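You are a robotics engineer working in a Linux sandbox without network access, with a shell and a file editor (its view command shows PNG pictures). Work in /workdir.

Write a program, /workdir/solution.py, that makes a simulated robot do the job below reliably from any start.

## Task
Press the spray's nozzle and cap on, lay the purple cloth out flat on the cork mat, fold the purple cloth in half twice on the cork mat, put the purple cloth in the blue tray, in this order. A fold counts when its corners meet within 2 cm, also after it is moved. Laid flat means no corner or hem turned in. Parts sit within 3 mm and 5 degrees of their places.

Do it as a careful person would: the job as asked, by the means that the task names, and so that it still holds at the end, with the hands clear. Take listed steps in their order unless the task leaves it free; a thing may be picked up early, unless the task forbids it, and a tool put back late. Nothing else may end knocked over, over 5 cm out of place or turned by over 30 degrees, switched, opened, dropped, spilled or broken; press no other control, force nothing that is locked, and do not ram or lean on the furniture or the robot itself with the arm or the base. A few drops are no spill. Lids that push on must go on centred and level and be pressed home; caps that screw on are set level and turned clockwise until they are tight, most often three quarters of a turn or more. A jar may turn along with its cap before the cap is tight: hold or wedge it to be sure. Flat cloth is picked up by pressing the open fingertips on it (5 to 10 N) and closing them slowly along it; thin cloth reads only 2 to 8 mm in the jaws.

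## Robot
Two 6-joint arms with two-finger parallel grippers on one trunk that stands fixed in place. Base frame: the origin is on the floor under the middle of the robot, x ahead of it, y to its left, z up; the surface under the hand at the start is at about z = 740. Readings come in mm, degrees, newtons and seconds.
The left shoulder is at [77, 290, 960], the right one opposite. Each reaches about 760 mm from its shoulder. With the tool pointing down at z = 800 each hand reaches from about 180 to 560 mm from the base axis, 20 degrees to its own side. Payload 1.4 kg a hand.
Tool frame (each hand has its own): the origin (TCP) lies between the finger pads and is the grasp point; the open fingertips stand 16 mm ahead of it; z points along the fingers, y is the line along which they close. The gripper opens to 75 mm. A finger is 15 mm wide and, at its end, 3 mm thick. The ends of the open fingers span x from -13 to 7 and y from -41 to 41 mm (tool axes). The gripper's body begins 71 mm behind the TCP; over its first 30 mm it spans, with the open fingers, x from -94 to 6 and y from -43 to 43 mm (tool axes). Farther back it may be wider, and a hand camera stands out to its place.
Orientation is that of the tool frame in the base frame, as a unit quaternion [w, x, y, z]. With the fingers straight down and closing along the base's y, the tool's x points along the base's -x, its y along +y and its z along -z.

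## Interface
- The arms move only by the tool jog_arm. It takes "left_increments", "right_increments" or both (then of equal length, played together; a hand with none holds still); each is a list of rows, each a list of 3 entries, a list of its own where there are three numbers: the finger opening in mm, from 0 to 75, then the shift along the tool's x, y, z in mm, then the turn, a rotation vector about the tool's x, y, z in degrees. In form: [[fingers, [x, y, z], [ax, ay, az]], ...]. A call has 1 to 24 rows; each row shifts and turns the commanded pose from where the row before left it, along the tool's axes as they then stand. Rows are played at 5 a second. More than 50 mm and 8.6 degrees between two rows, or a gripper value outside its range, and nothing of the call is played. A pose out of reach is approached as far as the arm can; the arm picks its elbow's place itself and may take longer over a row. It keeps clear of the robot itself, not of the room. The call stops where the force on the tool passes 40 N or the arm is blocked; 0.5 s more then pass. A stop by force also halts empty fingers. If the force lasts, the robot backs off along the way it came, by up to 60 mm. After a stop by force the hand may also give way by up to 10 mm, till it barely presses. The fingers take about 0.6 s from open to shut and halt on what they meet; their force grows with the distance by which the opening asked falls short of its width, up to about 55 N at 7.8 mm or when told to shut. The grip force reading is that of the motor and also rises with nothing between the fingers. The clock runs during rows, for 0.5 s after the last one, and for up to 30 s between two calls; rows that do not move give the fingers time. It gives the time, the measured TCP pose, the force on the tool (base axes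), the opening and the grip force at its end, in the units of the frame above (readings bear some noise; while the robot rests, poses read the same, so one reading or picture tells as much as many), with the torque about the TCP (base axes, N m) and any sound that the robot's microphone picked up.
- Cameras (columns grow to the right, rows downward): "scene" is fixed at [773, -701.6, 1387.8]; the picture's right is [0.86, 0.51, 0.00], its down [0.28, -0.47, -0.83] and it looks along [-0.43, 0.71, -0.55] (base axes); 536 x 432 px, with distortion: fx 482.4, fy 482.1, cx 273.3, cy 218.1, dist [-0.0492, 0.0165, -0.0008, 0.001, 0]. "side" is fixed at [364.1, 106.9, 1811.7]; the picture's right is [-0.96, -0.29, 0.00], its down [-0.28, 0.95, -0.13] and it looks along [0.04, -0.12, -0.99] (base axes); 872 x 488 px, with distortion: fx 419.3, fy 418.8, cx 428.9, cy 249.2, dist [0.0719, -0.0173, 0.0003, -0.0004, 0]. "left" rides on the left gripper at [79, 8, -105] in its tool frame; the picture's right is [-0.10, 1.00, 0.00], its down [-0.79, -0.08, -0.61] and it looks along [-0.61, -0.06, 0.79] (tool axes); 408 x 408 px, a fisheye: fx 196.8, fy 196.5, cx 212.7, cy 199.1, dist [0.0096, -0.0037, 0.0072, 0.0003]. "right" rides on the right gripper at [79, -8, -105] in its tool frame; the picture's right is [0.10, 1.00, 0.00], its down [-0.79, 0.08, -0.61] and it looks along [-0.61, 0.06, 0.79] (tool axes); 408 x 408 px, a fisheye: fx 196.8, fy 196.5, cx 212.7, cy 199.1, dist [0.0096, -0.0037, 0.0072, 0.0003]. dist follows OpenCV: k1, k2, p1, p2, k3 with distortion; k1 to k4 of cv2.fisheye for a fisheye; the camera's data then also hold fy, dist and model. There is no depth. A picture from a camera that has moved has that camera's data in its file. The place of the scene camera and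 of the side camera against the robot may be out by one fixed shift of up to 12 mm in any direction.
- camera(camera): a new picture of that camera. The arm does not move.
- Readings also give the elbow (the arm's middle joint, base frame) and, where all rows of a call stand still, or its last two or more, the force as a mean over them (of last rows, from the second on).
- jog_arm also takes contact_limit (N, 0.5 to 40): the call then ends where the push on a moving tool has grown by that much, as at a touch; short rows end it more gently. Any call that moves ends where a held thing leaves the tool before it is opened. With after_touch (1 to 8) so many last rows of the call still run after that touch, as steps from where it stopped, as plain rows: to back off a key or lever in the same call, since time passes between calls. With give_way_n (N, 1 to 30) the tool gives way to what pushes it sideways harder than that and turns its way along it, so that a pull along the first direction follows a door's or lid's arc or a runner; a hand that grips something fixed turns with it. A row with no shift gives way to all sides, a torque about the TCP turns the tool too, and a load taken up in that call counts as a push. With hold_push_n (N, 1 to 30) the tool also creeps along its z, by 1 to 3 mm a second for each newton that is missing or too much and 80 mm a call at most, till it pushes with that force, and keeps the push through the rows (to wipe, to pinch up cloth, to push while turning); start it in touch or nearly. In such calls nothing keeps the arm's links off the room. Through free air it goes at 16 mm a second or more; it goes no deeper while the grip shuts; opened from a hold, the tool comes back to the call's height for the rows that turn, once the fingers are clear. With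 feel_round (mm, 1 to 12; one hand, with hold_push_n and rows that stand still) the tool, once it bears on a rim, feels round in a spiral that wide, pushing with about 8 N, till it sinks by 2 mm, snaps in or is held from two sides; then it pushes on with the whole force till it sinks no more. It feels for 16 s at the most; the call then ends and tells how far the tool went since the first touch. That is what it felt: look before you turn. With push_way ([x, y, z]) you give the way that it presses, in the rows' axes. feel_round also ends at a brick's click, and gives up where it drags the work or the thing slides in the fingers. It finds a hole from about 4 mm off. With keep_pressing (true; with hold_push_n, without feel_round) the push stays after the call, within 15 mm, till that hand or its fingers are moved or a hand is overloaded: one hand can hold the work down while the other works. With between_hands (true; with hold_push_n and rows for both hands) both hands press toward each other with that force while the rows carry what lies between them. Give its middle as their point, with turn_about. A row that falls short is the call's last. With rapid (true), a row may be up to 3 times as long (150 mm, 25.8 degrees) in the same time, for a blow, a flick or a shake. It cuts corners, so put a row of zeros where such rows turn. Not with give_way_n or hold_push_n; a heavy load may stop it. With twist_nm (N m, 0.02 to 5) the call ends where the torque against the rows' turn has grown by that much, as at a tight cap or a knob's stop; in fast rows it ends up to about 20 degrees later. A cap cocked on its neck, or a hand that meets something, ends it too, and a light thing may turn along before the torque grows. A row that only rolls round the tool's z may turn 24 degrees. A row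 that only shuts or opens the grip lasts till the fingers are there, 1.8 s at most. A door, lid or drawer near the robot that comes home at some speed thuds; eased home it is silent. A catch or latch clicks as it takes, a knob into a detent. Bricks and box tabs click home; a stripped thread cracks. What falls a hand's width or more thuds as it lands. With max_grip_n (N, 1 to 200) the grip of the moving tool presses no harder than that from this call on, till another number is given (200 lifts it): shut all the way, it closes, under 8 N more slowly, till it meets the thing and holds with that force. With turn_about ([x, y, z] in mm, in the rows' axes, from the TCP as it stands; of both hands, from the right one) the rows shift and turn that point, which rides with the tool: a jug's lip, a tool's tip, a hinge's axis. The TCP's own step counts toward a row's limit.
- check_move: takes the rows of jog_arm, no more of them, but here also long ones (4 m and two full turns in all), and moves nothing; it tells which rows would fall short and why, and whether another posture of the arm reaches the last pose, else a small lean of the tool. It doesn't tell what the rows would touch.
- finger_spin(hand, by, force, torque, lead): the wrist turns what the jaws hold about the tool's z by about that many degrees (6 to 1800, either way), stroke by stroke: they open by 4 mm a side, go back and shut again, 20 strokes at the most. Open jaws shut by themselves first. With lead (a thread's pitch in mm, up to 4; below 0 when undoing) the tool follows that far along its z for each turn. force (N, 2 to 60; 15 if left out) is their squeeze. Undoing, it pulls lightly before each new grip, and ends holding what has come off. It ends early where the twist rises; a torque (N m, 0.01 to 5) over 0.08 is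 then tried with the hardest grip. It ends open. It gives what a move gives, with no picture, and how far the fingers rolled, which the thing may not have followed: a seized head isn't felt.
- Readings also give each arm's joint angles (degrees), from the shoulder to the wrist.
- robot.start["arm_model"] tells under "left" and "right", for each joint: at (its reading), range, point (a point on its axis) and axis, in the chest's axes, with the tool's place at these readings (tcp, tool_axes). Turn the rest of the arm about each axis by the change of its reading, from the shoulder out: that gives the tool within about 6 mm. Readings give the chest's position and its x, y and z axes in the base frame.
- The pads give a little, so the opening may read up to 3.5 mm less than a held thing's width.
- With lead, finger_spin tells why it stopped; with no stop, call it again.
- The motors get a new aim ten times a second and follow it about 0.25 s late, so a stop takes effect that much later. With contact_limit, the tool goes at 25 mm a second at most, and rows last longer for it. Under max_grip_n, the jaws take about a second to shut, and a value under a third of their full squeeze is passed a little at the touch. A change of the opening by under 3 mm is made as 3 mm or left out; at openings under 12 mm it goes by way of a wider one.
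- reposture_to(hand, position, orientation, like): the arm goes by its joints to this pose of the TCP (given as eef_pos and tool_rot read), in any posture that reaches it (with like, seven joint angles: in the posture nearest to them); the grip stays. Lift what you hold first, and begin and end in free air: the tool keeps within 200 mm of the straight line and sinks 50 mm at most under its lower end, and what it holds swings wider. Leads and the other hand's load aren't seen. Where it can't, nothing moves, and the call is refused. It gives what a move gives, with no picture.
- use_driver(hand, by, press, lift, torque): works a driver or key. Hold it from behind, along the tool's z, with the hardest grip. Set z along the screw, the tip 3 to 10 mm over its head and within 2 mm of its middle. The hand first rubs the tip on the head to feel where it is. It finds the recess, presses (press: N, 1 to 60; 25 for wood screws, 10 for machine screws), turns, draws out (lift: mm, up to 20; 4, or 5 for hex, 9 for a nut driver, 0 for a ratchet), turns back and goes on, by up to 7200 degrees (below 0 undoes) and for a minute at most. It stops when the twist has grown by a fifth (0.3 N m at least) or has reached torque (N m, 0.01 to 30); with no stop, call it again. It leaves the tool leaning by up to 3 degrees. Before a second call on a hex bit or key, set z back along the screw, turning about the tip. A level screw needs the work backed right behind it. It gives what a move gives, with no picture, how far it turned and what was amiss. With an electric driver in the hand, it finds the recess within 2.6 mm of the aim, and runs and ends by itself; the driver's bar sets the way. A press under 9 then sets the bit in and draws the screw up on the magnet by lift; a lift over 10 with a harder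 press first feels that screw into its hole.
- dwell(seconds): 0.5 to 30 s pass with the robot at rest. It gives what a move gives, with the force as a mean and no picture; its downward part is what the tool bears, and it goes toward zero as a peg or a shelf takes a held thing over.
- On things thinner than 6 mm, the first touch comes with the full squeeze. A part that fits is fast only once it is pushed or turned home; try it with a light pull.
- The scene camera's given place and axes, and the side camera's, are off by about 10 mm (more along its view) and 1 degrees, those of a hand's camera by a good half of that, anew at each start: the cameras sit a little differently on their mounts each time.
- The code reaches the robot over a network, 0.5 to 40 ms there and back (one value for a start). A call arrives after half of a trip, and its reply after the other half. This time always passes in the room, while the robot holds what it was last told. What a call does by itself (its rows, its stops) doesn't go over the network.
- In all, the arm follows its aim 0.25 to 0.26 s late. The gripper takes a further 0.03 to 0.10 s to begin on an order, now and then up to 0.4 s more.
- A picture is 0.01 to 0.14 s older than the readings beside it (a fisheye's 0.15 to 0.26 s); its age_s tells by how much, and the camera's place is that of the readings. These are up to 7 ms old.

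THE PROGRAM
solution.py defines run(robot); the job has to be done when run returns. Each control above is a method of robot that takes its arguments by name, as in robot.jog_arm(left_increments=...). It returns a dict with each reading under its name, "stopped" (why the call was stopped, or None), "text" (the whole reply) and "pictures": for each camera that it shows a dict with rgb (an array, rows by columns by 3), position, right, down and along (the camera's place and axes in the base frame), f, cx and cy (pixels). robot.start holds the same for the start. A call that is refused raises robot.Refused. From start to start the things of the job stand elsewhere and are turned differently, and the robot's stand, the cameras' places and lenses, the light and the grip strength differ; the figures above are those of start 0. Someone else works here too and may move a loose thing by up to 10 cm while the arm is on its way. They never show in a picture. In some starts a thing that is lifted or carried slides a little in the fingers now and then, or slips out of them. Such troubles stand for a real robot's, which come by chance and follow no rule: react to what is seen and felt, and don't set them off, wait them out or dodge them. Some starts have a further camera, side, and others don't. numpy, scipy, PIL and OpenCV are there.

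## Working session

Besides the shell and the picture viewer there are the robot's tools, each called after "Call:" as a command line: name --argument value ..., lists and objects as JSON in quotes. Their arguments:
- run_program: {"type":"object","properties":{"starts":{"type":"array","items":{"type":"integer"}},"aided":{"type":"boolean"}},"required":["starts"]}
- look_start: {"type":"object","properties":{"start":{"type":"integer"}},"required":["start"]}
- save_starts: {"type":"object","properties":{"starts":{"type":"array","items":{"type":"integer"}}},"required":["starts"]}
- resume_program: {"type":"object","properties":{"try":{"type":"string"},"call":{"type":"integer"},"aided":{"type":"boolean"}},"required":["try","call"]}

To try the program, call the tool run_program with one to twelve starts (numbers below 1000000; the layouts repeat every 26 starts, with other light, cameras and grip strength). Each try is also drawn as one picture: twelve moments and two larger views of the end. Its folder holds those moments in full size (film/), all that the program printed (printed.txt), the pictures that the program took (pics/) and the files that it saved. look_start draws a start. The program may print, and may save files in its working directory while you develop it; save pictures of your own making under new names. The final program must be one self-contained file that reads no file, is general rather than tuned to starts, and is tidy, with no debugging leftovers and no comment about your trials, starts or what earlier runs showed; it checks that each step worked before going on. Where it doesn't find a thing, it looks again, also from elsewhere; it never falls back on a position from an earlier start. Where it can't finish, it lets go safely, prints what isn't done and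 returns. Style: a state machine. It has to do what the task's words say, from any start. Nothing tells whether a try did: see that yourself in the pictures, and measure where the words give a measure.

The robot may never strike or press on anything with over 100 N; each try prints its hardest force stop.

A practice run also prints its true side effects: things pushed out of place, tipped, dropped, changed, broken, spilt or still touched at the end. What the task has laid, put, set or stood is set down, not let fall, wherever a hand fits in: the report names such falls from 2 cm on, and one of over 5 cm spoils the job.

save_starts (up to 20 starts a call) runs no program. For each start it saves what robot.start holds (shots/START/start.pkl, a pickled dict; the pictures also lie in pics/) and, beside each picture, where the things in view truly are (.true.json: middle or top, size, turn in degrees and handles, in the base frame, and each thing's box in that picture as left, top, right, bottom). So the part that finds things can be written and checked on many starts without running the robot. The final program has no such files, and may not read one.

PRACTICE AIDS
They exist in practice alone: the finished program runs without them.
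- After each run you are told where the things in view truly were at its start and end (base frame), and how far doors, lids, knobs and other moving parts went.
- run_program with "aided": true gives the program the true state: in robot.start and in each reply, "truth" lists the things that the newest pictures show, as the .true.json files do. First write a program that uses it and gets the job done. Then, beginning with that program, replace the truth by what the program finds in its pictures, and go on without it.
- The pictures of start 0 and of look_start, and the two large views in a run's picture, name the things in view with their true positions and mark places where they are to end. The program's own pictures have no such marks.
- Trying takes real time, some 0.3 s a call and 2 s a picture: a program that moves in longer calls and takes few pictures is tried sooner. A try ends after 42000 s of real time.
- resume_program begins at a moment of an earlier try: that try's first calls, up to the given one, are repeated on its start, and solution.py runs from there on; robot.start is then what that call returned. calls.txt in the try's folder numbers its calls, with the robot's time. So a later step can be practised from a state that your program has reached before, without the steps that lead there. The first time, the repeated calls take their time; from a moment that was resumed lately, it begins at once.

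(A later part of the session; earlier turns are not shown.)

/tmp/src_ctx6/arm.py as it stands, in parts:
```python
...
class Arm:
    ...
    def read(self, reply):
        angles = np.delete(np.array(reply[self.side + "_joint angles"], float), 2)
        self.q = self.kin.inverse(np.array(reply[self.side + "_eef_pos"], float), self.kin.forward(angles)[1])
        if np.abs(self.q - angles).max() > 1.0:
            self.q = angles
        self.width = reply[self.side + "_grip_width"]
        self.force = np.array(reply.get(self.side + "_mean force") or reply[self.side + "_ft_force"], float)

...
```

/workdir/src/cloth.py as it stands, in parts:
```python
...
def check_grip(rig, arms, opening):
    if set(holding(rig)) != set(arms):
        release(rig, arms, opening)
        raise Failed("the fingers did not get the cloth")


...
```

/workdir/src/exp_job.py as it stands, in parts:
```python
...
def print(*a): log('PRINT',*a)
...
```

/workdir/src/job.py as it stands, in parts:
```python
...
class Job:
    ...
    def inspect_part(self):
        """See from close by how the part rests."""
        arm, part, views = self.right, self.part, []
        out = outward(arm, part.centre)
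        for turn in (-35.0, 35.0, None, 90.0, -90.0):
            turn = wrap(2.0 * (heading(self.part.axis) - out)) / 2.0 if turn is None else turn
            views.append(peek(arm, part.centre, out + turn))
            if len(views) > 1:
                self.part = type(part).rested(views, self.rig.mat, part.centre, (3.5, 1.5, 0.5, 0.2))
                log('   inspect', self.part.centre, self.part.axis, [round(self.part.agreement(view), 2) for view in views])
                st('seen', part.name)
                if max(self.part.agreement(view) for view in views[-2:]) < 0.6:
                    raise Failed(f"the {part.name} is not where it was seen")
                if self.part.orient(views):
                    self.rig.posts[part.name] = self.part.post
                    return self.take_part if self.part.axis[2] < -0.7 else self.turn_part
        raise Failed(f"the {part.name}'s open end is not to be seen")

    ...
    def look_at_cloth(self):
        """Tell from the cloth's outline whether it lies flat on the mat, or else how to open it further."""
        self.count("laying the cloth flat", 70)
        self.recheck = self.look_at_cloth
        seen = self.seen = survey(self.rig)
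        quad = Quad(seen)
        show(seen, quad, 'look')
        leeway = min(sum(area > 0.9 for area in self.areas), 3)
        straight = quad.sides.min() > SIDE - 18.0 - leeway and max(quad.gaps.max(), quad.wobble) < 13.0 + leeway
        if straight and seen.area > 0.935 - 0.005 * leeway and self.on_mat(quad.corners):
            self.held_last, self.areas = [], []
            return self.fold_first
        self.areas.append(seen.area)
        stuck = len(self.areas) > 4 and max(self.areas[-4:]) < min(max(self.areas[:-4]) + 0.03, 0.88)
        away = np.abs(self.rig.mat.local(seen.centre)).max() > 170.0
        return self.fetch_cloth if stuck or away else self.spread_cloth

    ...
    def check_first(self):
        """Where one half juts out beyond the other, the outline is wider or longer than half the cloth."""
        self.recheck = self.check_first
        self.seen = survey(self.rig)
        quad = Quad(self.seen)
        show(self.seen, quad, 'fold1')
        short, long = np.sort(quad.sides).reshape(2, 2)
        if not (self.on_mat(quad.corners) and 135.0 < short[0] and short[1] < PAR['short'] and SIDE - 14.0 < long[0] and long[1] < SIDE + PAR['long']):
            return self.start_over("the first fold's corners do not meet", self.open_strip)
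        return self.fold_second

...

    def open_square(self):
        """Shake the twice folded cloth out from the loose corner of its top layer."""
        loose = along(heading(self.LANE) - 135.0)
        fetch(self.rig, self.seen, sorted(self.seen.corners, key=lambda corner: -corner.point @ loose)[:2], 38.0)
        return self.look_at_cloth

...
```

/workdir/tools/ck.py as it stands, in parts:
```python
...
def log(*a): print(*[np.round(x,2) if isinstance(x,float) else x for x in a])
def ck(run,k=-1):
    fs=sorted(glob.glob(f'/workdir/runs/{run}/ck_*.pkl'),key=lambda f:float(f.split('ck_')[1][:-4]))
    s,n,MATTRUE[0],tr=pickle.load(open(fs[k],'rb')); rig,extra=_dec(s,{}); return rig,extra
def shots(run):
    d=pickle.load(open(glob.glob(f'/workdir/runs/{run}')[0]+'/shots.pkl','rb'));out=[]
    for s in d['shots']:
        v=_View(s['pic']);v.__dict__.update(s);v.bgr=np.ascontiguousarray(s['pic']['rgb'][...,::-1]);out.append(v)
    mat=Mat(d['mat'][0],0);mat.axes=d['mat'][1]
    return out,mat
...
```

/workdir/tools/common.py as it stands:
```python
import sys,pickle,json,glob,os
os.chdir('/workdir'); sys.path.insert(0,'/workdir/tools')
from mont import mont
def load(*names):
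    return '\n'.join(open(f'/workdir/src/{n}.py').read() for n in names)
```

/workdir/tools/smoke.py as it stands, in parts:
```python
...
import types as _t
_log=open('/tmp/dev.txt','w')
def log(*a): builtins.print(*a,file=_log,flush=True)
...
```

Call:
run_program --starts '[2,0,6,18,3,13,5,1,9,10]' --aided true

```text
start 2: the program ran to its end; ended at 1033 s after 598 calls; force stops 0; side effects: none; picture: runs/048_start2/film.png
truly, at the start (base frame, mm): screen spray bottle middle [296.0, -282.0, 797.0], turned -51.0 degrees; black spray nozzle middle [410.0, -270.0, 748.0], turned 41.0 degrees; teal spray cap middle [606.0, -227.0, 753.0], turned -101.0 degrees; purple cloth middle [356.0, 263.0, 757.0], its own corners [[438.0, 274.0, 742.0], [401.0, 203.0, 741.0], [280.0, 263.0, 741.0], [301.0, 387.0, 741.0]], 32% lying open; cork mat top [388.0, -20.0, 743.0], turned -90.0 degrees; blue tray top [583.0, 310.0, 744.0], turned -90.0 degrees; new display middle [341.0, -406.0, 755.0], turned -90.0 degrees; cracked display middle [408.0, -557.0, 775.0], turned -90.0 degrees; blue keypad cover middle [408.0, -583.0, 777.0], turned -90.0 degrees; small parts board middle [413.0, -406.0, 746.0], turned -90.0 degrees; blue tray middle [583.0, 310.0, 755.0], turned -90.0 degrees; red scrap tray middle [413.0, -751.0, 752.0], turned -90.0 degrees; keypad cellphone leaflet middle [647.0, -583.0, 873.0], turned -90.0 degrees
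truly, at the end (base frame, mm): screen spray bottle middle [296.0, -282.0, 797.0], turned -51.0 degrees; black spray nozzle middle [410.0, -270.0, 748.0], turned 41.0 degrees; teal spray cap middle [606.0, -227.0, 753.0], turned -101.0 degrees; purple cloth middle [423.0, -26.0, 748.0], its own corners [[323.0, 119.0, 744.0], [306.0, -153.0, 752.0], [548.0, -176.0, 758.0], [566.0, 104.0, 749.0]], 83% lying open; cork mat top [388.0, -20.0, 743.0], turned -90.0 degrees; blue tray top [583.0, 310.0, 744.0], turned -90.0 degrees; blue tray middle [583.0, 310.0, 755.0], turned -90.0 degrees; small parts board middle [413.0, -406.0, 746.0], turned -90.0 degrees; new display middle [341.0, -406.0, 755.0], turned -90.0 degrees; keypad cellphone leaflet middle [647.0, -583.0, 873.0], turned -90.0 degrees; blue keypad cover middle [408.0, -583.0, 777.0], turned -90.0 degrees

start 0: the program ran to its end; ended at 1033 s after 590 calls; force stops 0; side effects: none; picture: runs/048_start0/film.png
truly, at the start (base frame, mm): screen spray bottle middle [486.0, -245.0, 797.0], turned -74.0 degrees; black spray nozzle middle [389.0, -268.0, 748.0], turned 77.0 degrees; teal spray cap middle [341.0, -250.0, 753.0], turned 71.0 degrees; purple cloth middle [371.0, 322.0, 759.0], its own corners [[451.0, 321.0, 743.0], [423.0, 248.0, 741.0], [302.0, 335.0, 741.0], [381.0, 419.0, 741.0]], 24% lying open; cork mat top [438.0, -20.0, 743.0], turned -90.0 degrees; blue tray top [633.0, 310.0, 744.0], turned -90.0 degrees; new display middle [391.0, -406.0, 755.0], turned -90.0 degrees; cracked display middle [458.0, -557.0, 775.0], turned -90.0 degrees; blue keypad cover middle [458.0, -583.0, 777.0], turned -90.0 degrees; small parts board middle [463.0, -406.0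, 746.0], turned -90.0 degrees; red scrap tray middle [463.0, -751.0, 752.0], turned -90.0 degrees
truly, at the end (base frame, mm): screen spray bottle middle [486.0, -245.0, 797.0], turned -74.0 degrees; black spray nozzle middle [389.0, -268.0, 748.0], turned 77.0 degrees; teal spray cap middle [341.0, -250.0, 753.0], turned 71.0 degrees; purple cloth middle [459.0, -7.0, 745.0], its own corners [[605.0, -156.0, 748.0], [322.0, -153.0, 744.0], [317.0, 142.0, 747.0], [591.0, 134.0, 745.0]], 98% lying open; cork mat top [438.0, -20.0, 743.0], turned -90.0 degrees; blue tray top [633.0, 310.0, 744.0], turned -90.0 degrees; blue tray middle [633.0, 310.0, 755.0], turned -90.0 degrees; small parts board middle [463.0, -406.0, 746.0], turned -90.0 degrees; new display middle [391.0, -406.0, 755.0], turned -90.0 degrees; cracked display middle [458.0, -557.0, 775.0], turned -90.0 degrees; keypad cellphone leaflet middle [697.0, -583.0, 873.0], turned -90.0 degrees; blue keypad cover middle [458.0, -583.0, 777.0], turned -90.0 degrees

start 6: the program ran to its end; ended at 1038 s after 638 calls; force stops 0; side effects: none; picture: runs/048_start6/film.png
truly, at the start (base frame, mm): screen spray bottle middle [599.0, -309.0, 797.0], turned 13.0 degrees; black spray nozzle middle [357.0, -319.0, 748.0], turned -60.0 degrees; teal spray cap middle [430.0, -328.0, 753.0], turned -111.0 degrees; purple cloth middle [398.0, 292.0, 759.0], its own corners [[478.0, 321.0, 741.0], [451.0, 239.0, 742.0], [314.0, 256.0, 741.0], [339.0, 386.0, 741.0]], 28% lying open; cork mat top [438.0, -70.0, 743.0], turned -90.0 degrees; blue tray top [633.0, 260.0, 744.0], turned -90.0 degrees; new display middle [391.0, -456.0, 755.0], turned -90.0 degrees; cracked display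 middle [458.0, -607.0, 775.0], turned -90.0 degrees; small parts board middle [463.0, -456.0, 746.0], turned -90.0 degrees; blue keypad cover middle [458.0, -633.0, 777.0], turned -90.0 degrees
truly, at the end (base frame, mm): screen spray bottle middle [599.0, -309.0, 797.0], turned 12.0 degrees; black spray nozzle middle [357.0, -319.0, 748.0], turned -60.0 degrees; teal spray cap middle [430.0, -328.0, 753.0], turned -111.0 degrees; purple cloth middle [445.0, -64.0, 746.0], its own corners [[314.0, 77.0, 744.0], [582.0, 81.0, 748.0], [591.0, -210.0, 751.0], [310.0, -201.0, 744.0]], 92% lying open; cork mat top [438.0, -70.0, 743.0], turned -90.0 degrees; blue tray top [633.0, 260.0, 744.0], turned -90.0 degrees; new display middle [391.0, -456.0, 755.0], turned -90.0 degrees; small parts board middle [463.0, -456.0, 746.0], turned -90.0 degrees; blue tray middle [633.0, 260.0, 755.0], turned -90.0 degrees; cracked display middle [458.0, -607.0, 775.0], turned -90.0 degrees

start 18: the program ran to its end; ended at 1063 s after 638 calls; force stops 0; side effects: none; picture: runs/048_start18/film.png
truly, at the start (base frame, mm): screen spray bottle middle [549.0, -191.0, 797.0], turned 0.0 degrees; black spray nozzle middle [313.0, -230.0, 748.0], turned 25.0 degrees; teal spray cap middle [471.0, -260.0, 753.0], turned 61.0 degrees; purple cloth middle [378.0, 318.0, 758.0], its own corners [[451.0, 365.0, 742.0], [455.0, 282.0, 743.0], [313.0, 261.0, 741.0], [305.0, 397.0, 741.0]], 29% lying open; cork mat top [438.0, 30.0, 743.0], turned -90.0 degrees; blue tray top [633.0, 360.0, 744.0], turned -90.0 degrees; new display middle [391.0, -356.0, 755.0], turned -90.0 degrees; cracked display middle [458.0, -507.0, 775.0], turned -90.0 degrees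; blue keypad cover middle [458.0, -533.0, 777.0], turned -90.0 degrees; small parts board middle [463.0, -356.0, 746.0], turned -90.0 degrees; red scrap tray middle [463.0, -701.0, 752.0], turned -90.0 degrees
truly, at the end (base frame, mm): screen spray bottle middle [549.0, -191.0, 797.0], turned 0.0 degrees; black spray nozzle middle [313.0, -230.0, 748.0], turned 25.0 degrees; teal spray cap middle [471.0, -260.0, 753.0], turned 61.0 degrees; purple cloth middle [418.0, 114.0, 752.0], its own corners [[497.0, 79.0, 761.0], [491.0, 82.0, 759.0], [511.0, 49.0, 750.0], [487.0, 80.0, 744.0]], 28% lying open; cork mat top [438.0, 30.0, 743.0], turned -90.0 degrees; blue tray top [633.0, 360.0, 744.0], turned -90.0 degrees; blue tray middle [633.0, 360.0, 755.0], turned -90.0 degrees; new display middle [391.0, -356.0, 755.0], turned -90.0 degrees; small parts board middle [463.0, -356.0, 746.0], turned -90.0 degrees; cracked display middle [458.0, -507.0, 775.0], turned -90.0 degrees; blue keypad cover middle [458.0, -533.0, 777.0], turned -90.0 degrees

start 3: the program ran to its end; ended at 1017 s after 633 calls; force stops 0; side effects: none; picture: runs/048_start3/film.png
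truly, at the start (base frame, mm): screen spray bottle middle [352.0, -407.0, 797.0], turned -98.0 degrees; black spray nozzle middle [435.0, -234.0, 748.0], turned -66.0 degrees; teal spray cap middle [425.0, -281.0, 753.0], turned -25.0 degrees; purple cloth middle [435.0, 336.0, 760.0], its own corners [[512.0, 374.0, 743.0], [502.0, 288.0, 742.0], [373.0, 289.0, 741.0], [401.0, 379.0, 793.0]], 24% lying open; cork mat top [488.0, -20.0, 743.0], turned -90.0 degrees; blue tray top [683.0, 310.0, 744.0], turned -90.0 degrees; new display middle [441.0, -406.0, 755.0], turned -90.0 degrees; cracked display middle [508.0, -557.0, 775.0], turned -90.0 degrees; blue keypad cover middle [508.0, -583.0, 777.0], turned -90.0 degrees; small parts board middle [513.0, -406.0, 746.0], turned -90.0 degrees
truly, at the end (base frame, mm): screen spray bottle middle [352.0, -407.0, 797.0], turned -98.0 degrees; black spray nozzle middle [435.0, -234.0, 748.0], turned -66.0 degrees; teal spray cap middle [425.0, -281.0, 753.0], turned -25.0 degrees; purple cloth middle [478.0, -15.0, 746.0], its own corners [[605.0, -183.0, 749.0], [321.0, -134.0, 744.0], [356.0, 132.0, 744.0], [597.0, 95.0, 744.0]], 94% lying open; cork mat top [488.0, -20.0, 743.0], turned -90.0 degrees; blue tray top [683.0, 310.0, 744.0], turned -90.0 degrees; blue tray middle [683.0, 310.0, 755.0], turned -90.0 degrees; small parts board middle [513.0, -406.0, 746.0], turned -90.0 degrees; new display middle [441.0, -406.0, 755.0], turned -90.0 degrees; cracked display middle [508.0, -557.0, 775.0], turned -90.0 degrees; blue keypad cover middle [508.0, -583.0, 777.0], turned -90.0 degrees; keypad cellphone leaflet middle [747.0, -583.0, 873.0], turned -90.0 degrees

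start 13: the program ran to its end; ended at 1057 s after 648 calls; force stops 0; side effects: none; picture: runs/048_start13/film.png
truly, at the start (base frame, mm): screen spray bottle middle [483.0, -340.0, 797.0], turned -126.0 degrees; black spray nozzle middle [547.0, -359.0, 748.0], turned -7.0 degrees; teal spray cap middle [553.0, -301.0, 753.0], turned 38.0 degrees; purple cloth middle [456.0, 293.0, 760.0], its own corners [[522.0, 349.0, 742.0], [541.0, 237.0, 744.0], [377.0, 265.0, 741.0], [452.0, 407.0, 747.0]], 26% lying open; cork mat top [488.0, -70.0, 743.0], turned -90.0 degrees; blue tray top [683.0, 260.0, 744.0], turned -90.0 degrees; new display middle [441.0, -456.0, 755.0], turned -90.0 degrees; cracked display middle [508.0, -607.0, 775.0], turned -90.0 degrees; small parts board middle [513.0, -456.0, 746.0], turned -90.0 degrees; blue keypad cover middle [508.0, -633.0, 777.0], turned -90.0 degrees
truly, at the end (base frame, mm): screen spray bottle middle [483.0, -340.0, 797.0], turned -126.0 degrees; black spray nozzle middle [547.0, -359.0, 748.0], turned -7.0 degrees; teal spray cap middle [553.0, -301.0, 753.0], turned 38.0 degrees; purple cloth middle [470.0, 15.0, 750.0], its own corners [[558.0, -47.0, 744.0], [547.0, -19.0, 744.0], [558.0, -18.0, 751.0], [556.0, -19.0, 751.0]], 28% lying open; cork mat top [488.0, -70.0, 743.0], turned -90.0 degrees; blue tray top [683.0, 260.0, 744.0], turned -90.0 degrees; blue tray middle [683.0, 260.0, 755.0], turned -90.0 degrees; new display middle [441.0, -456.0, 755.0], turned -90.0 degrees; small parts board middle [513.0, -456.0, 746.0], turned -90.0 degrees; cracked display middle [508.0, -607.0, 775.0], turned -90.0 degrees

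start 5: the program ran to its end; ended at 1045 s after 642 calls; force stops 0; side effects: none; picture: runs/048_start5/film.png
truly, at the start (base frame, mm): screen spray bottle middle [431.0, -272.0, 797.0], turned 127.0 degrees; black spray nozzle middle [368.0, -245.0, 748.0], turned -67.0 degrees; teal spray cap middle [328.0, -317.0, 753.0], turned 93.0 degrees; purple cloth middle [437.0, 316.0, 762.0], its own corners [[512.0, 361.0, 742.0], [512.0, 274.0, 741.0], [378.0, 270.0, 741.0], [401.0, 403.0, 741.0]], 26% lying open; cork mat top [488.0, -20.0, 743.0], turned -90.0 degrees; blue tray top [683.0, 310.0, 744.0], turned -90.0 degrees; new display middle [441.0, -406.0, 755.0], turned -90.0 degrees
truly, at the end (base frame, mm): screen spray bottle middle [431.0, -272.0, 797.0], turned 127.0 degrees; black spray nozzle middle [368.0, -245.0, 748.0], turned -67.0 degrees; teal spray cap middle [328.0, -317.0, 753.0], turned 93.0 degrees; purple cloth middle [467.0, -9.0, 746.0], its own corners [[351.0, 140.0, 744.0], [350.0, -146.0, 744.0], [607.0, -159.0, 754.0], [609.0, 104.0, 746.0]], 90% lying open; cork mat top [488.0, -20.0, 743.0], turned -90.0 degrees; blue tray top [683.0, 310.0, 744.0], turned -90.0 degrees; new display middle [441.0, -406.0, 755.0], turned -90.0 degrees; small parts board middle [513.0, -406.0, 746.0], turned -90.0 degrees; blue tray middle [683.0, 310.0, 755.0], turned -90.0 degrees

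start 1: the program ran to its end; ended at 1012 s after 603 calls; force stops 0; side effects: none; picture: runs/048_start1/film.png
truly, at the start (base frame, mm): screen spray bottle middle [488.0, -296.0, 797.0], turned 156.0 degrees; black spray nozzle middle [517.0, -355.0, 748.0], turned 59.0 degrees; teal spray cap middle [403.0, -334.0, 753.0], turned -171.0 degrees; purple cloth middle [458.0, 277.0, 761.0], its own corners [[535.0, 284.0, 752.0], [497.0, 222.0, 741.0], [389.0, 252.0, 741.0], [397.0, 376.0, 741.0]], 30% lying open; cork mat top [538.0, -70.0, 743.0], turned -90.0 degrees; blue tray top [733.0, 260.0, 744.0], turned -90.0 degrees; new display middle [491.0, -456.0, 755.0], turned -90.0 degrees; cracked display middle [558.0, -607.0, 775.0], turned -90.0 degrees; small parts board middle [563.0, -456.0, 746.0], turned -90.0 degrees; blue keypad cover middle [558.0, -633.0, 777.0], turned -90.0 degrees
truly, at the end (base frame, mm): screen spray bottle middle [488.0, -296.0, 797.0], turned 156.0 degrees; black spray nozzle middle [517.0, -355.0, 748.0], turned 59.0 degrees; teal spray cap middle [403.0, -334.0, 753.0], turned -171.0 degrees; purple cloth middle [440.0, -46.0, 749.0], its own corners [[487.0, 129.0, 759.0], [432.0, 35.0, 755.0], [383.0, -227.0, 744.0], [589.0, -136.0, 752.0]], 63% lying open; cork mat top [538.0, -70.0, 743.0], turned -90.0 degrees; blue tray top [733.0, 263.0, 744.0], turned -91.0 degrees; new display middle [491.0, -456.0, 755.0], turned -90.0 degrees; small parts board middle [563.0, -456.0, 746.0], turned -90.0 degrees; blue tray middle [733.0, 263.0, 755.0], turned -91.0 degrees; cracked display middle [558.0, -607.0, 775.0], turned -90.0 degrees

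start 9: the program ran to its end; ended at 1001 s after 570 calls; force stops 0; side effects: none; picture: runs/048_start9/film.png
truly, at the start (base frame, mm): screen spray bottle middle [411.0, -402.0, 797.0], turned 3.0 degrees; black spray nozzle middle [370.0, -285.0, 748.0], turned 41.0 degrees; teal spray cap middle [592.0, -337.0, 753.0], turned -72.0 degrees; purple cloth middle [469.0, 280.0, 760.0], its own corners [[550.0, 273.0, 742.0], [493.0, 208.0, 741.0], [391.0, 303.0, 741.0], [492.0, 371.0, 741.0]], 26% lying open; cork mat top [538.0, -70.0, 743.0], turned -90.0 degrees; blue tray top [733.0, 260.0, 744.0], turned -90.0 degrees; new display middle [491.0, -456.0, 755.0], turned -90.0 degrees; cracked display middle [558.0, -607.0, 775.0], turned -90.0 degrees; blue keypad cover middle [558.0, -633.0, 777.0], turned -90.0 degrees; small parts board middle [563.0, -456.0, 746.0], turned -90.0 degrees
truly, at the end (base frame, mm): screen spray bottle middle [411.0, -402.0, 797.0], turned 3.0 degrees; black spray nozzle middle [370.0, -285.0, 748.0], turned 41.0 degrees; teal spray cap middle [592.0, -337.0, 753.0], turned -72.0 degrees; purple cloth middle [455.0, -33.0, 752.0], its own corners [[544.0, 147.0, 741.0], [407.0, -12.0, 747.0], [473.0, -213.0, 760.0], [383.0, -37.0, 757.0]], 39% lying open; cork mat top [538.0, -70.0, 743.0], turned -90.0 degrees; blue tray top [739.0, 261.0, 744.0], turned -90.0 degrees; blue tray middle [739.0, 261.0, 755.0], turned -90.0 degrees

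start 10: the program ran to its end; ended at 1011 s after 626 calls; force stops 0; side effects: none; picture: runs/048_start10/film.png
truly, at the start (base frame, mm): screen spray bottle middle [462.0, -277.0, 797.0], turned -55.0 degrees; black spray nozzle middle [406.0, -268.0, 748.0], turned -148.0 degrees; teal spray cap middle [629.0, -252.0, 753.0], turned 48.0 degrees; purple cloth middle [473.0, 343.0, 759.0], its own corners [[556.0, 360.0, 741.0], [523.0, 282.0, 742.0], [387.0, 318.0, 741.0], [416.0, 461.0, 741.0]], 31% lying open; cork mat top [538.0, -20.0, 743.0], turned -90.0 degrees; blue tray top [733.0, 310.0, 744.0], turned -90.0 degrees; new display middle [491.0, -406.0, 755.0], turned -90.0 degrees; cracked display middle [558.0, -557.0, 775.0], turned -90.0 degrees; blue keypad cover middle [558.0, -583.0, 777.0], turned -90.0 degrees; small parts board middle [563.0, -406.0, 746.0], turned -90.0 degrees
truly, at the end (base frame, mm): screen spray bottle middle [462.0, -277.0, 797.0], turned -55.0 degrees; black spray nozzle middle [406.0, -268.0, 748.0], turned -148.0 degrees; teal spray cap middle [629.0, -252.0, 753.0], turned 48.0 degrees; purple cloth middle [486.0, 2.0, 748.0], its own corners [[609.0, 111.0, 746.0], [409.0, 80.0, 746.0], [382.0, -134.0, 754.0], [622.0, -121.0, 753.0]], 75% lying open; cork mat top [538.0, -20.0, 743.0], turned -90.0 degrees; blue tray top [733.0, 310.0, 744.0], turned -90.0 degrees; new display middle [491.0, -406.0, 755.0], turned -90.0 degrees; small parts board middle [563.0, -406.0, 746.0], turned -90.0 degrees; blue tray middle [733.0, 310.0, 755.0], turned -90.0 degrees
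```

```bash
cd /workdir && cat > tools/story.py <<'EOF'
# usage: story.py RUN : one line per start with the outcomes in order, then the spread variants' statistics
import re,glob,sys,numpy as np,collections
rows=[]
for d in sorted(glob.glob(f'/workdir/runs/{sys.argv[1]}_start*')):
    out=[];v={};prev=0;hang='';sh='';cur={}
    for l in open(d+'/dev.txt'):
        p=l.split()
        if len(p)<2: continue
        if p[1]=='SHUT': sh=p[2]
        if p[1]=='empty': sh+=' e'+''.join(p[2:])
        if p[1]=='DRAW': v=eval(l[l.index('{'):]); cur=dict(v,kind=p[2],shut=sh[:3],run=d[-12:],prev=prev,call=p[0])
        if p[1]=='choose': cur['d']=[x[1] for x in eval(l[l.index('[('):])]; cur['c']=[x[0] for x in eval(l[l.index('[('):])]
        if p[1]=='laid': cur['way']=float(p[2])
        if p[1]=='STATE' and p[2] in('fetch_cloth','open_strip','open_square'): out.append({'fe':'F','op':'O'}[p[2][:2]])
        if p[1]=='FAILED': out.append('!'+('grip' if 'did not get' in l else 'lost' if 'carried' in l else 'moved' if 'not where' in l else ' '.join(p[2:6]))); cur['fail']=out[-1]
        if p[1]=='TRUE' and p[2]=='look':
            prev=float(p[3]); out.append(f'{prev*100:.0f}'); cur['a']=prev; cur['z']=[float(x) for x in re.findall(r'-?\d+',l[l.index(' z '):])]
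            if cur.get('kind')=='spread' and 'jaws' in cur: rows.append(cur)
            cur={}
        if p[1]=='MISS1': m=[eval(x) for x in eval(l[l.index("['"):])]; out.append(f"\n      M1(t{v.get('taut')},w{v.get('want1')}){m}".replace(', ',','))
        if p[1]=='MISS2': out.append(f"\n      {p[2]}(s{v.get('skew')}) "+''.join(p[4:]).replace("'",'').replace('first',' ').replace('second',' '))
    print(d[-7:],sh,' '.join(out))
good=[r for r in rows if max(r.get('d',[99]))<40 and 'fail' not in r and (r['c'][0]-r['c'][1])%2]
for key in (lambda r:(r['jaws'],r['depth']),lambda r:r['p'],lambda r:r['ease'],lambda r:r['shut'],lambda r:r['way']):
    g=collections.defaultdict(list)
    for r in good: g[key(r)].append(r['a'])
    for k,a in sorted(g.items()): print(k,len(a),'mean %.3f med %.2f >=.94 %.2f'%(np.mean(a),np.median(a),np.mean(np.array(a)>=.94)))
print(collections.Counter((r['jaws'],r['depth'],r['shut'],r['fail']) for r in rows if 'fail' in r))
EOF
python3 tools/story.py 048
```

```text
_start0 1.2 e[[0.0,0.0],[0.0,0.0]] 24 F 46 61 88 96 93 97 93 92 !grip 89 88 93 89 87 95 97 
      M1(t-3.0,w0.0)[[8,-16,1],[13,-23,4]] O
_start1 1.2 e[[0.0,0.0],[0.0,0.0]] 30 F 25 !moved 25 57 92 95 85 88 97 84 89 98 
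      M1(t-3.0,w4.0)[[26,9,7],[-18,1,11]] O 95 
      M1(t-3.0,w4.0)[[18,6,19],[-3,5,12]] O 43
start10 1.2 e[[0.0,0.0],[0.0,0.0]] 31 F 35 43 67 90 97 
      M1(t-3.0,w4.0)[[1,-1,3],[-18,-2,3]] 
      fold2(s0.0) 28 [[6,27,0],[-16,9,6]] [[-18,-17,14],[4,1,8]] 
      tray(s0.0) 29 [[15,25,0],[-11,17,4]] [[-24,-8,14],[2,0,10]] O !the cloth is out 27 F 23 43 !lost 33 !moved 33 !moved 33 !moved 33 F 41 60 62 81
start13 0.3 e[[0.0,0.0],[0.0,0.0]] 26 F 23 22 48 96 
      M1(t0,w4.0)[[9,-2,4],[-6,8,14]] 
      fold2(s16.0) 48 [[4,13,0],[4,38,21]] [[-5,-10,21],[-5,-35,0]] O 37 53 94 89 93 !grip 86 87 94 
      M1(t-3.0,w4.0)[[-6,-6,5],[-2,-7,0]]
start18 1.2 e[[0.0,0.0],[0.0,0.0]] 29 F 46 48 60 !grip 59 !grip 57 61 94 96 
      M1(t0,w0.0)[[0,19,4],[16,13,0]] O 49 49 82 87 92 97 
      M1(t0,w4.0)[[-17,-6,5],[-6,-8,-9]]
_start2 1.2 e[[0.0,0.0],[0.0,0.0]] 32 F 28 !moved 28 69 72 79 86 !lost 84 87 86 !grip 83 F 34 39 57 85 95 97 88 91
_start3 0.3 e[[0.0,0.0],[0.0,0.0]] 24 F 35 38 74 95 97 
      M1(t-3.0,w0.0)[[-3,3,2],[7,-3,4]] 
      fold2(s16.0) 13 [[0,12,-2],[4,3,2]] [[4,-6,11],[0,3,7]] 
      tray(s16.0) 14 [[4,9,-3],[1,-1,2]] [[-3,-6,13],[0,4,8]] O !the cloth is out 26 F 21 28 47 79 94 95 96 82
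_start5 0.3 e[[0.0,0.0],[0.0,0.0]] 26 F 32 36 85 94 96 
      M1(t-3.0,w4.0)[[4,0,2],[11,-4,6]] 
      fold2(s0.0) 36 [[27,13,6],[1,-15,9]] [[-23,-16,24],[3,12,21]] O 39 42 36 81 91 94 92 89 94
_start6 0.3 e[[0.0,0.0],[0.0,0.0]] 28 F 30 !moved 30 37 57 91 95 !grip 91 94 
      M1(t0,w0.0)[[-18,11,4],[-12,28,-2]] O 96 
      M1(t-3.0,w4.0)[[-5,3,11],[-5,23,2]] O 52 91 96 95 
      M1(t0,w4.0)[[8,19,-4],[-10,13,-2]] O 57
_start9 0.3 e[[0.0,0.0],[0.0,0.0]] 26 F 28 29 43 81 97 78 77 87 91 82 89 !moved 89 86 89 84 !moved 84 !moved 84 !moved 84 F 39 !moved
('r', 26.0) 12 mean 0.927 med 0.94 >=.94 0.58
('t', 20.0) 10 mean 0.912 med 0.96 >=.94 0.60
('t', 26.0) 18 mean 0.906 med 0.92 >=.94 0.28
('y', 24.0) 22 mean 0.905 med 0.90 >=.94 0.41
high 36 mean 0.912 med 0.93 >=.94 0.42
old 26 mean 0.909 med 0.93 >=.94 0.46
-8.0 25 mean 0.912 med 0.91 >=.94 0.40
-3.0 37 mean 0.909 med 0.93 >=.94 0.46
0.3 31 mean 0.907 med 0.93 >=.94 0.48
1.2 31 mean 0.914 med 0.92 >=.94 0.39
-1.0 32 mean 0.899 med 0.90 >=.94 0.31
1.0 30 mean 0.923 med 0.94 >=.94 0.57
Counter({('t', 20.0, '0.3', '!moved'): 2, ('t', 26.0, '1.2', '!grip'): 1, ('t', 26.0, '0.3', '!grip'): 1, ('t', 20.0, '1.2', '!lost'): 1, ('t', 20.0, '1.2', '!grip'): 1, ('t', 20.0, '0.3', '!grip'): 1, ('y', 24.0, '0.3', '!moved'): 1, ('r', 26.0, '0.3', '!moved'): 1})
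```

```bash
cd /workdir; cat > /tmp/a.py <<'EOF'
import re,glob,pickle,numpy as np
for d in sorted(glob.glob('/workdir/runs/048_start*')):
    L=open(d+'/dev.txt').read().split('\n')
    for i,l in enumerate(L):
        if 'MISS1' in l:
            j=max(k for k in range(i) if 'STATE fold_first' in L[k]); blk=L[j:i+1]
            prs=eval(l.split()[2]); m=[eval(x) for x in eval(l[l.index("['"):])]
            h=[x for x in blk if 'halves' in x]; g=lambda x:[np.array(eval(y)) for y in re.findall(r'\[[-\d,]+\]',x[6:])]
            def e(x,sg):
                a,o=g(x)[:2]; return [(int(a[p]+sg*a[q]),int(o[p]-o[q])) for p,q in prs]
            lays=[x for x in blk if ' lay ' in x]
            def e2(x):
                a,o,z=g(x)[:3]; return [(int(a[q]-a[p]),int(o[p]-o[q]),int(z[p]-z[q])) for p,q in prs]
            print(d[-7:],'flat',e(h[0],1),'pinched',e(h[-1],1),'| hang',e2(lays[0]),'mid',e2(lays[1]),'| end',m,''.join(x.split('tension')[1] for x in blk if 'tension' in x))
EOF
python3 /tmp/a.py | sed 's/, /,/g'
```

```text
_start0 flat [(-3,11),(9,14)] pinched [(32,23),(2,25)] | hang [(2,-14,-4),(12,-23,1)] mid [(15,-15,0),(21,-19,-3)] | end [[8,-16,1],[13,-23,4]]  4.0 279 295
_start1 flat [(4,-6),(2,-2)] pinched [(18,3),(-11,2)] | hang [(6,1,-2),(34,7,11)] mid [(27,0,-13),(7,5,8)] | end [[26,9,7],[-18,1,11]]  3.1 277 291
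_start1 flat [(4,17),(0,5)] pinched [(7,4),(-4,-1)] | hang [(16,4,2),(18,2,9)] mid [(30,-1,11),(3,2,11)] | end [[18,6,19],[-3,5,12]]  3.3 278 292
start10 flat [(-1,0),(-3,0)] pinched [(23,4),(-14,2)] | hang [(14,4,6),(14,6,7)] mid [(8,0,5),(1,6,9)] | end [[1,-1,3],[-18,-2,3]]  3.4 275 292
start13 flat [(4,-4),(-2,-9)] pinched [(9,-5),(-2,-12)] | hang [(4,3,-3),(11,9,10)] mid [(9,1,4),(2,6,10)] | end [[9,-2,4],[-6,8,14]] 
start13 flat [(-4,-5),(-7,12)] pinched [(7,14),(-6,15)] | hang [(18,-4,11),(-5,-13,10)] mid [(2,-6,2),(2,-8,0)] | end [[-6,-6,5],[-2,-7,0]]  3.3 276 287
start18 flat [(3,-12),(9,-2)] pinched [(-1,-20),(12,-11)] | hang [(7,26,1),(3,13,-12)] mid [(8,18,7),(24,14,0)] | end [[0,19,4],[16,13,0]] 
start18 flat [(-10,-5),(4,1)] pinched [(3,15),(-19,16)] | hang [(9,-8,21),(-9,-8,7)] mid [(-7,-6,3),(-3,-9,-3)] | end [[-17,-6,5],[-6,-8,-9]] 
_start3 flat [(-4,-2),(-7,-1)] pinched [(-5,-7),(7,-5)] | hang [(18,5,8),(7,-9,-1)] mid [(4,2,1),(18,-13,-13)] | end [[-3,3,2],[7,-3,4]]  2.8 280 292
_start5 flat [(4,-1),(-9,-2)] pinched [(12,-5),(-7,-3)] | hang [(4,15,0),(30,-4,8)] mid [(12,0,1),(11,-6,-3)] | end [[4,0,2],[11,-4,6]]  3.5 274 292
_start6 flat [(-15,-12),(-10,-17)] pinched [(-8,-11),(-5,-21)] | hang [(6,14,16),(16,22,14)] mid [(-16,11,2),(-15,27,0)] | end [[-18,11,4],[-12,28,-2]] 
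_start6 flat [(6,-5),(-7,-21)] pinched [(7,-6),(0,-26)] | hang [(21,3,7),(-1,21,4)] mid [(-1,4,7),(-4,22,2)] | end [[-5,3,11],[-5,23,2]]  3.3 277 289
_start6 flat [(6,-14),(-7,-1)] pinched [(1,-16),(-1,-7)] | hang [(-7,10,-1),(-6,9,14)] mid [(14,14,-7),(-12,11,-4)] | end [[8,19,-4],[-10,13,-2]] 
```

```bash
cd /workdir && cat > /tmp/b.py <<'EOF'
import re,glob,pickle,numpy as np
for d in sorted(glob.glob('/workdir/runs/048_start*')):
    L=open(d+'/dev.txt').read().split('\n')
    for i,l in enumerate(L):
        if 'MISS1' in l:
            j=max(k for k in range(i) if 'STATE fold_first' in L[k]); blk=L[j:i+1]
            prs=eval(l.split()[2]); m=[eval(x) for x in eval(l[l.index("['"):])]
            g=lambda x:[np.array(eval(y)) for y in re.findall(r'\[[-\d,]+\]',x[6:])]
            s=''
            for k,side in enumerate(('left','right')):
                p,q=prs[k]; s+=' | '
                for x in blk:
                    if 'halves '+side in x:
                        a,o=g(x)[:2]; w=x.split(); s+=f'{float(w[3]):.0f}/{float(w[4]):.0f}({np.hypot(a[p],o[p]):.0f}/{np.hypot(a[q],o[q]):.0f}) '
                s+=f'=>{m[k][0]}'
            print(d[-2:],s)
EOF
python3 /tmp/b.py; PACK=7 python3 - <<'EOF'
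import glob,cv2,numpy as np,re
ims=[]
for d in sorted(glob.glob('/workdir/runs/048_start*')):
    L=open(d+'/dev.txt').read().split('\n'); last=None; col=[]
    for l in L:
        if 'TRUE look' in l: last=int(l[1:l.index(']')])
        if 'TRUE fold1' in l:
            n=int(l[1:l.index(']')]); a=[cv2.resize(cv2.imread(f'{d}/top_{k:04d}.png')[:,20:460],(230,230),interpolation=cv2.INTER_AREA) for k in (last,n)]
            cv2.putText(a[0],d[-7:],(2,12),0,.45,(0,255,255),1); ims.append(np.vstack([a[0],a[1][40:230]]))
ims+=[ims[0]*0]*(-len(ims)%7); cv2.imwrite('/workdir/view/t.png',np.vstack([np.hstack(ims[i:i+7]) for i in range(0,len(ims),7)]))
EOF
```

```text
t0  | 145/144(134/138) 133/119(124/114) 132/122(123/117) 132/118(123/112) =>8 | 148/154(147/137) 130/131(129/125) =>13
t1  | 155/149(150/145) 132/132(135/124) 136/132(137/124) 135/134(136/126) =>26 | 152/150(144/146) 124/128(113/125) 123/126(110/123) 124/127(113/123) =>-18
t1  | 147/145(138/134) 129/134(131/123) 128/134(130/124) 129/132(130/121) =>18 | 146/144(139/141) 133/131(127/131) =>-3
10  | 146/152(145/146) 130/137(133/129) 130/136(133/130) 130/138(133/130) =>1 | 144/143(142/146) 104/126(97/129) 107/114(97/117) 112/112(102/116) =>-18
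13  | 146/148(147/143) 131/131(131/127) =>9 | 155/146(142/144) 136/131(124/131) 137/131(124/131) 137/130(125/129) =>-6
13  | 134/147(133/137) 134/133(120/129) 122/134(120/127) =>-6 | 142/154(141/151) 128/136(129/133) =>-2
18  | 144/146(143/139) 132/131(134/125) =>0 | 146/146(149/138) 128/120(129/111) 126/127(128/117) =>16
18  | 144/152(141/150) 118/130(117/130) 117/130(118/131) 118/130(118/132) =>-17 | 132/150(146/142) 127/134(128/128) 97/133(98/127) 109/129(108/124) =>-6
t3  | 149/151(143/147) 136/136(133/132) =>-3 | 156/159(142/145) 142/140(134/129) 138/138(134/127) =>7
t5  | 151/148(146/142) 138/135(132/127) 138/133(133/126) =>4 | 156/148(135/142) 138/134(122/129) 140/134(124/129) 140/133(123/130) =>11
t6  | 140/150(134/148) 116/126(115/125) =>-18 | 144/146(133/149) 129/136(126/134) 130/134(126/132) =>-12
t6  | 148/140(147/140) 132/130(130/129) 132/128(132/130) 131/128(131/129) =>-5 | 150/142(132/141) 132/120(115/118) =>-5
t6  | 142/146(141/134) 112/133(117/122) 118/130(122/119) 116/131(121/120) =>8 | 142/166(142/149) 126/144(128/130) =>-10
```

View /workdir/view/t.png

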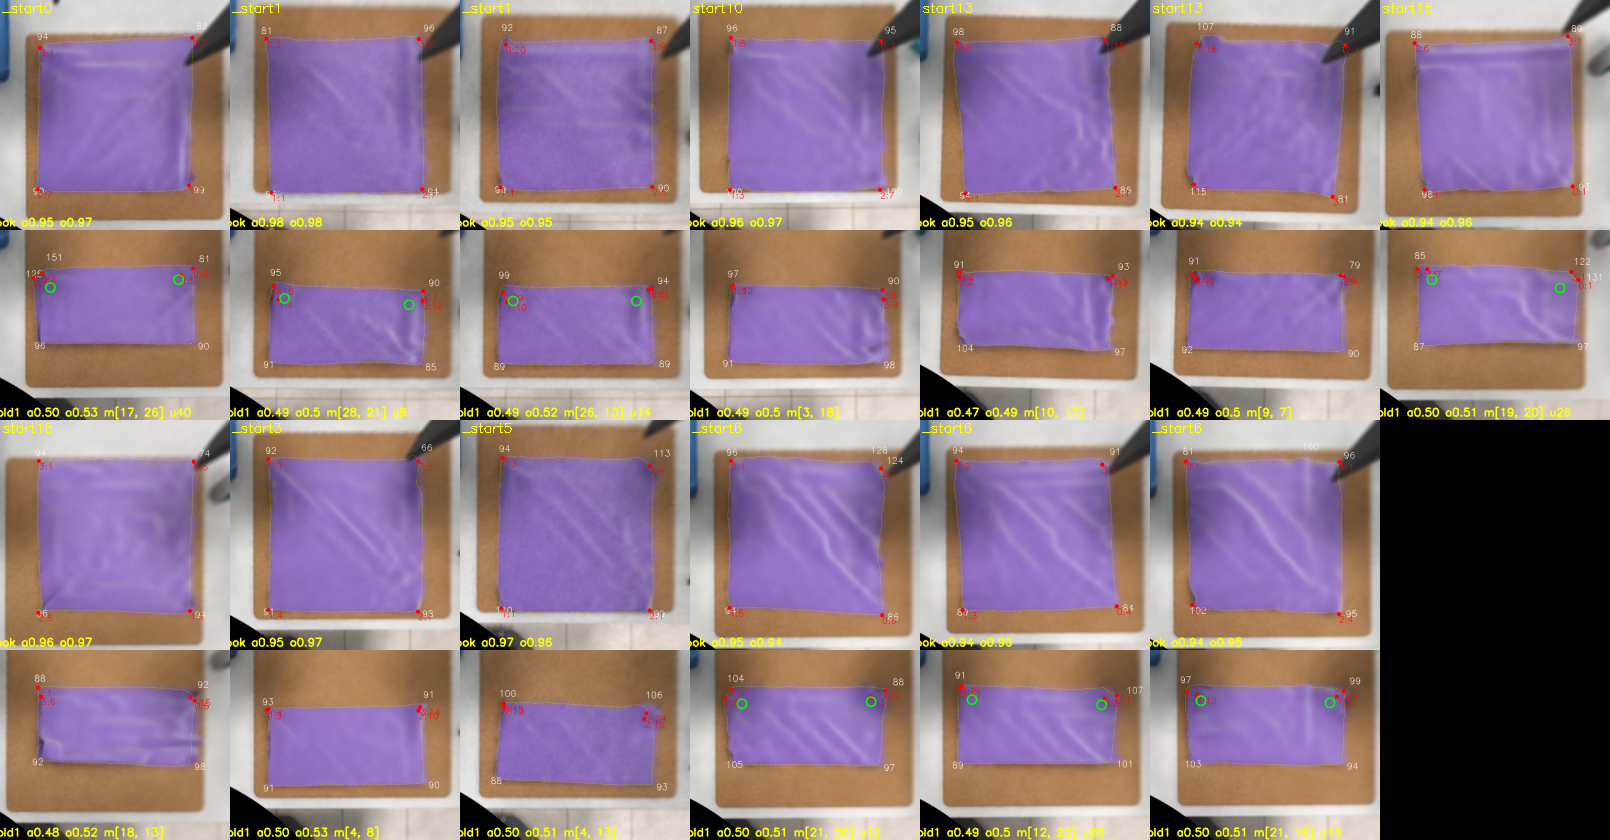

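```bash
cd /workdir; cat > /tmp/c.py <<'EOF'
exec(open('/workdir/tools/ck.py').read())
ims=[];labs=[]
for r in ('037_start6','037_start18','037_start9'):
    S,mat=shots(r)
    for v in S:
        if v.tag and 'close_fold1' in v.tag:
            im=v.bgr[70:250,110:310].astype(np.float32); g=np.log(im.sum(-1)+10)
            hp=cv2.GaussianBlur(g,(0,0),.8)-cv2.GaussianBlur(g,(0,0),4.)
            e=np.clip(128+hp*1500,0,255).astype(np.uint8)
            ims.append(cv2.resize(np.vstack([np.clip(im*200/np.percentile(im,98),0,255).astype(np.uint8),np.dstack([e]*3)]),None,fx=1.35,fy=1.35,interpolation=cv2.INTER_CUBIC))
cv2.imwrite('/workdir/view/t.png',np.hstack(ims))
EOF
tools/py /tmp/c.py
```

```text
(no output)
```

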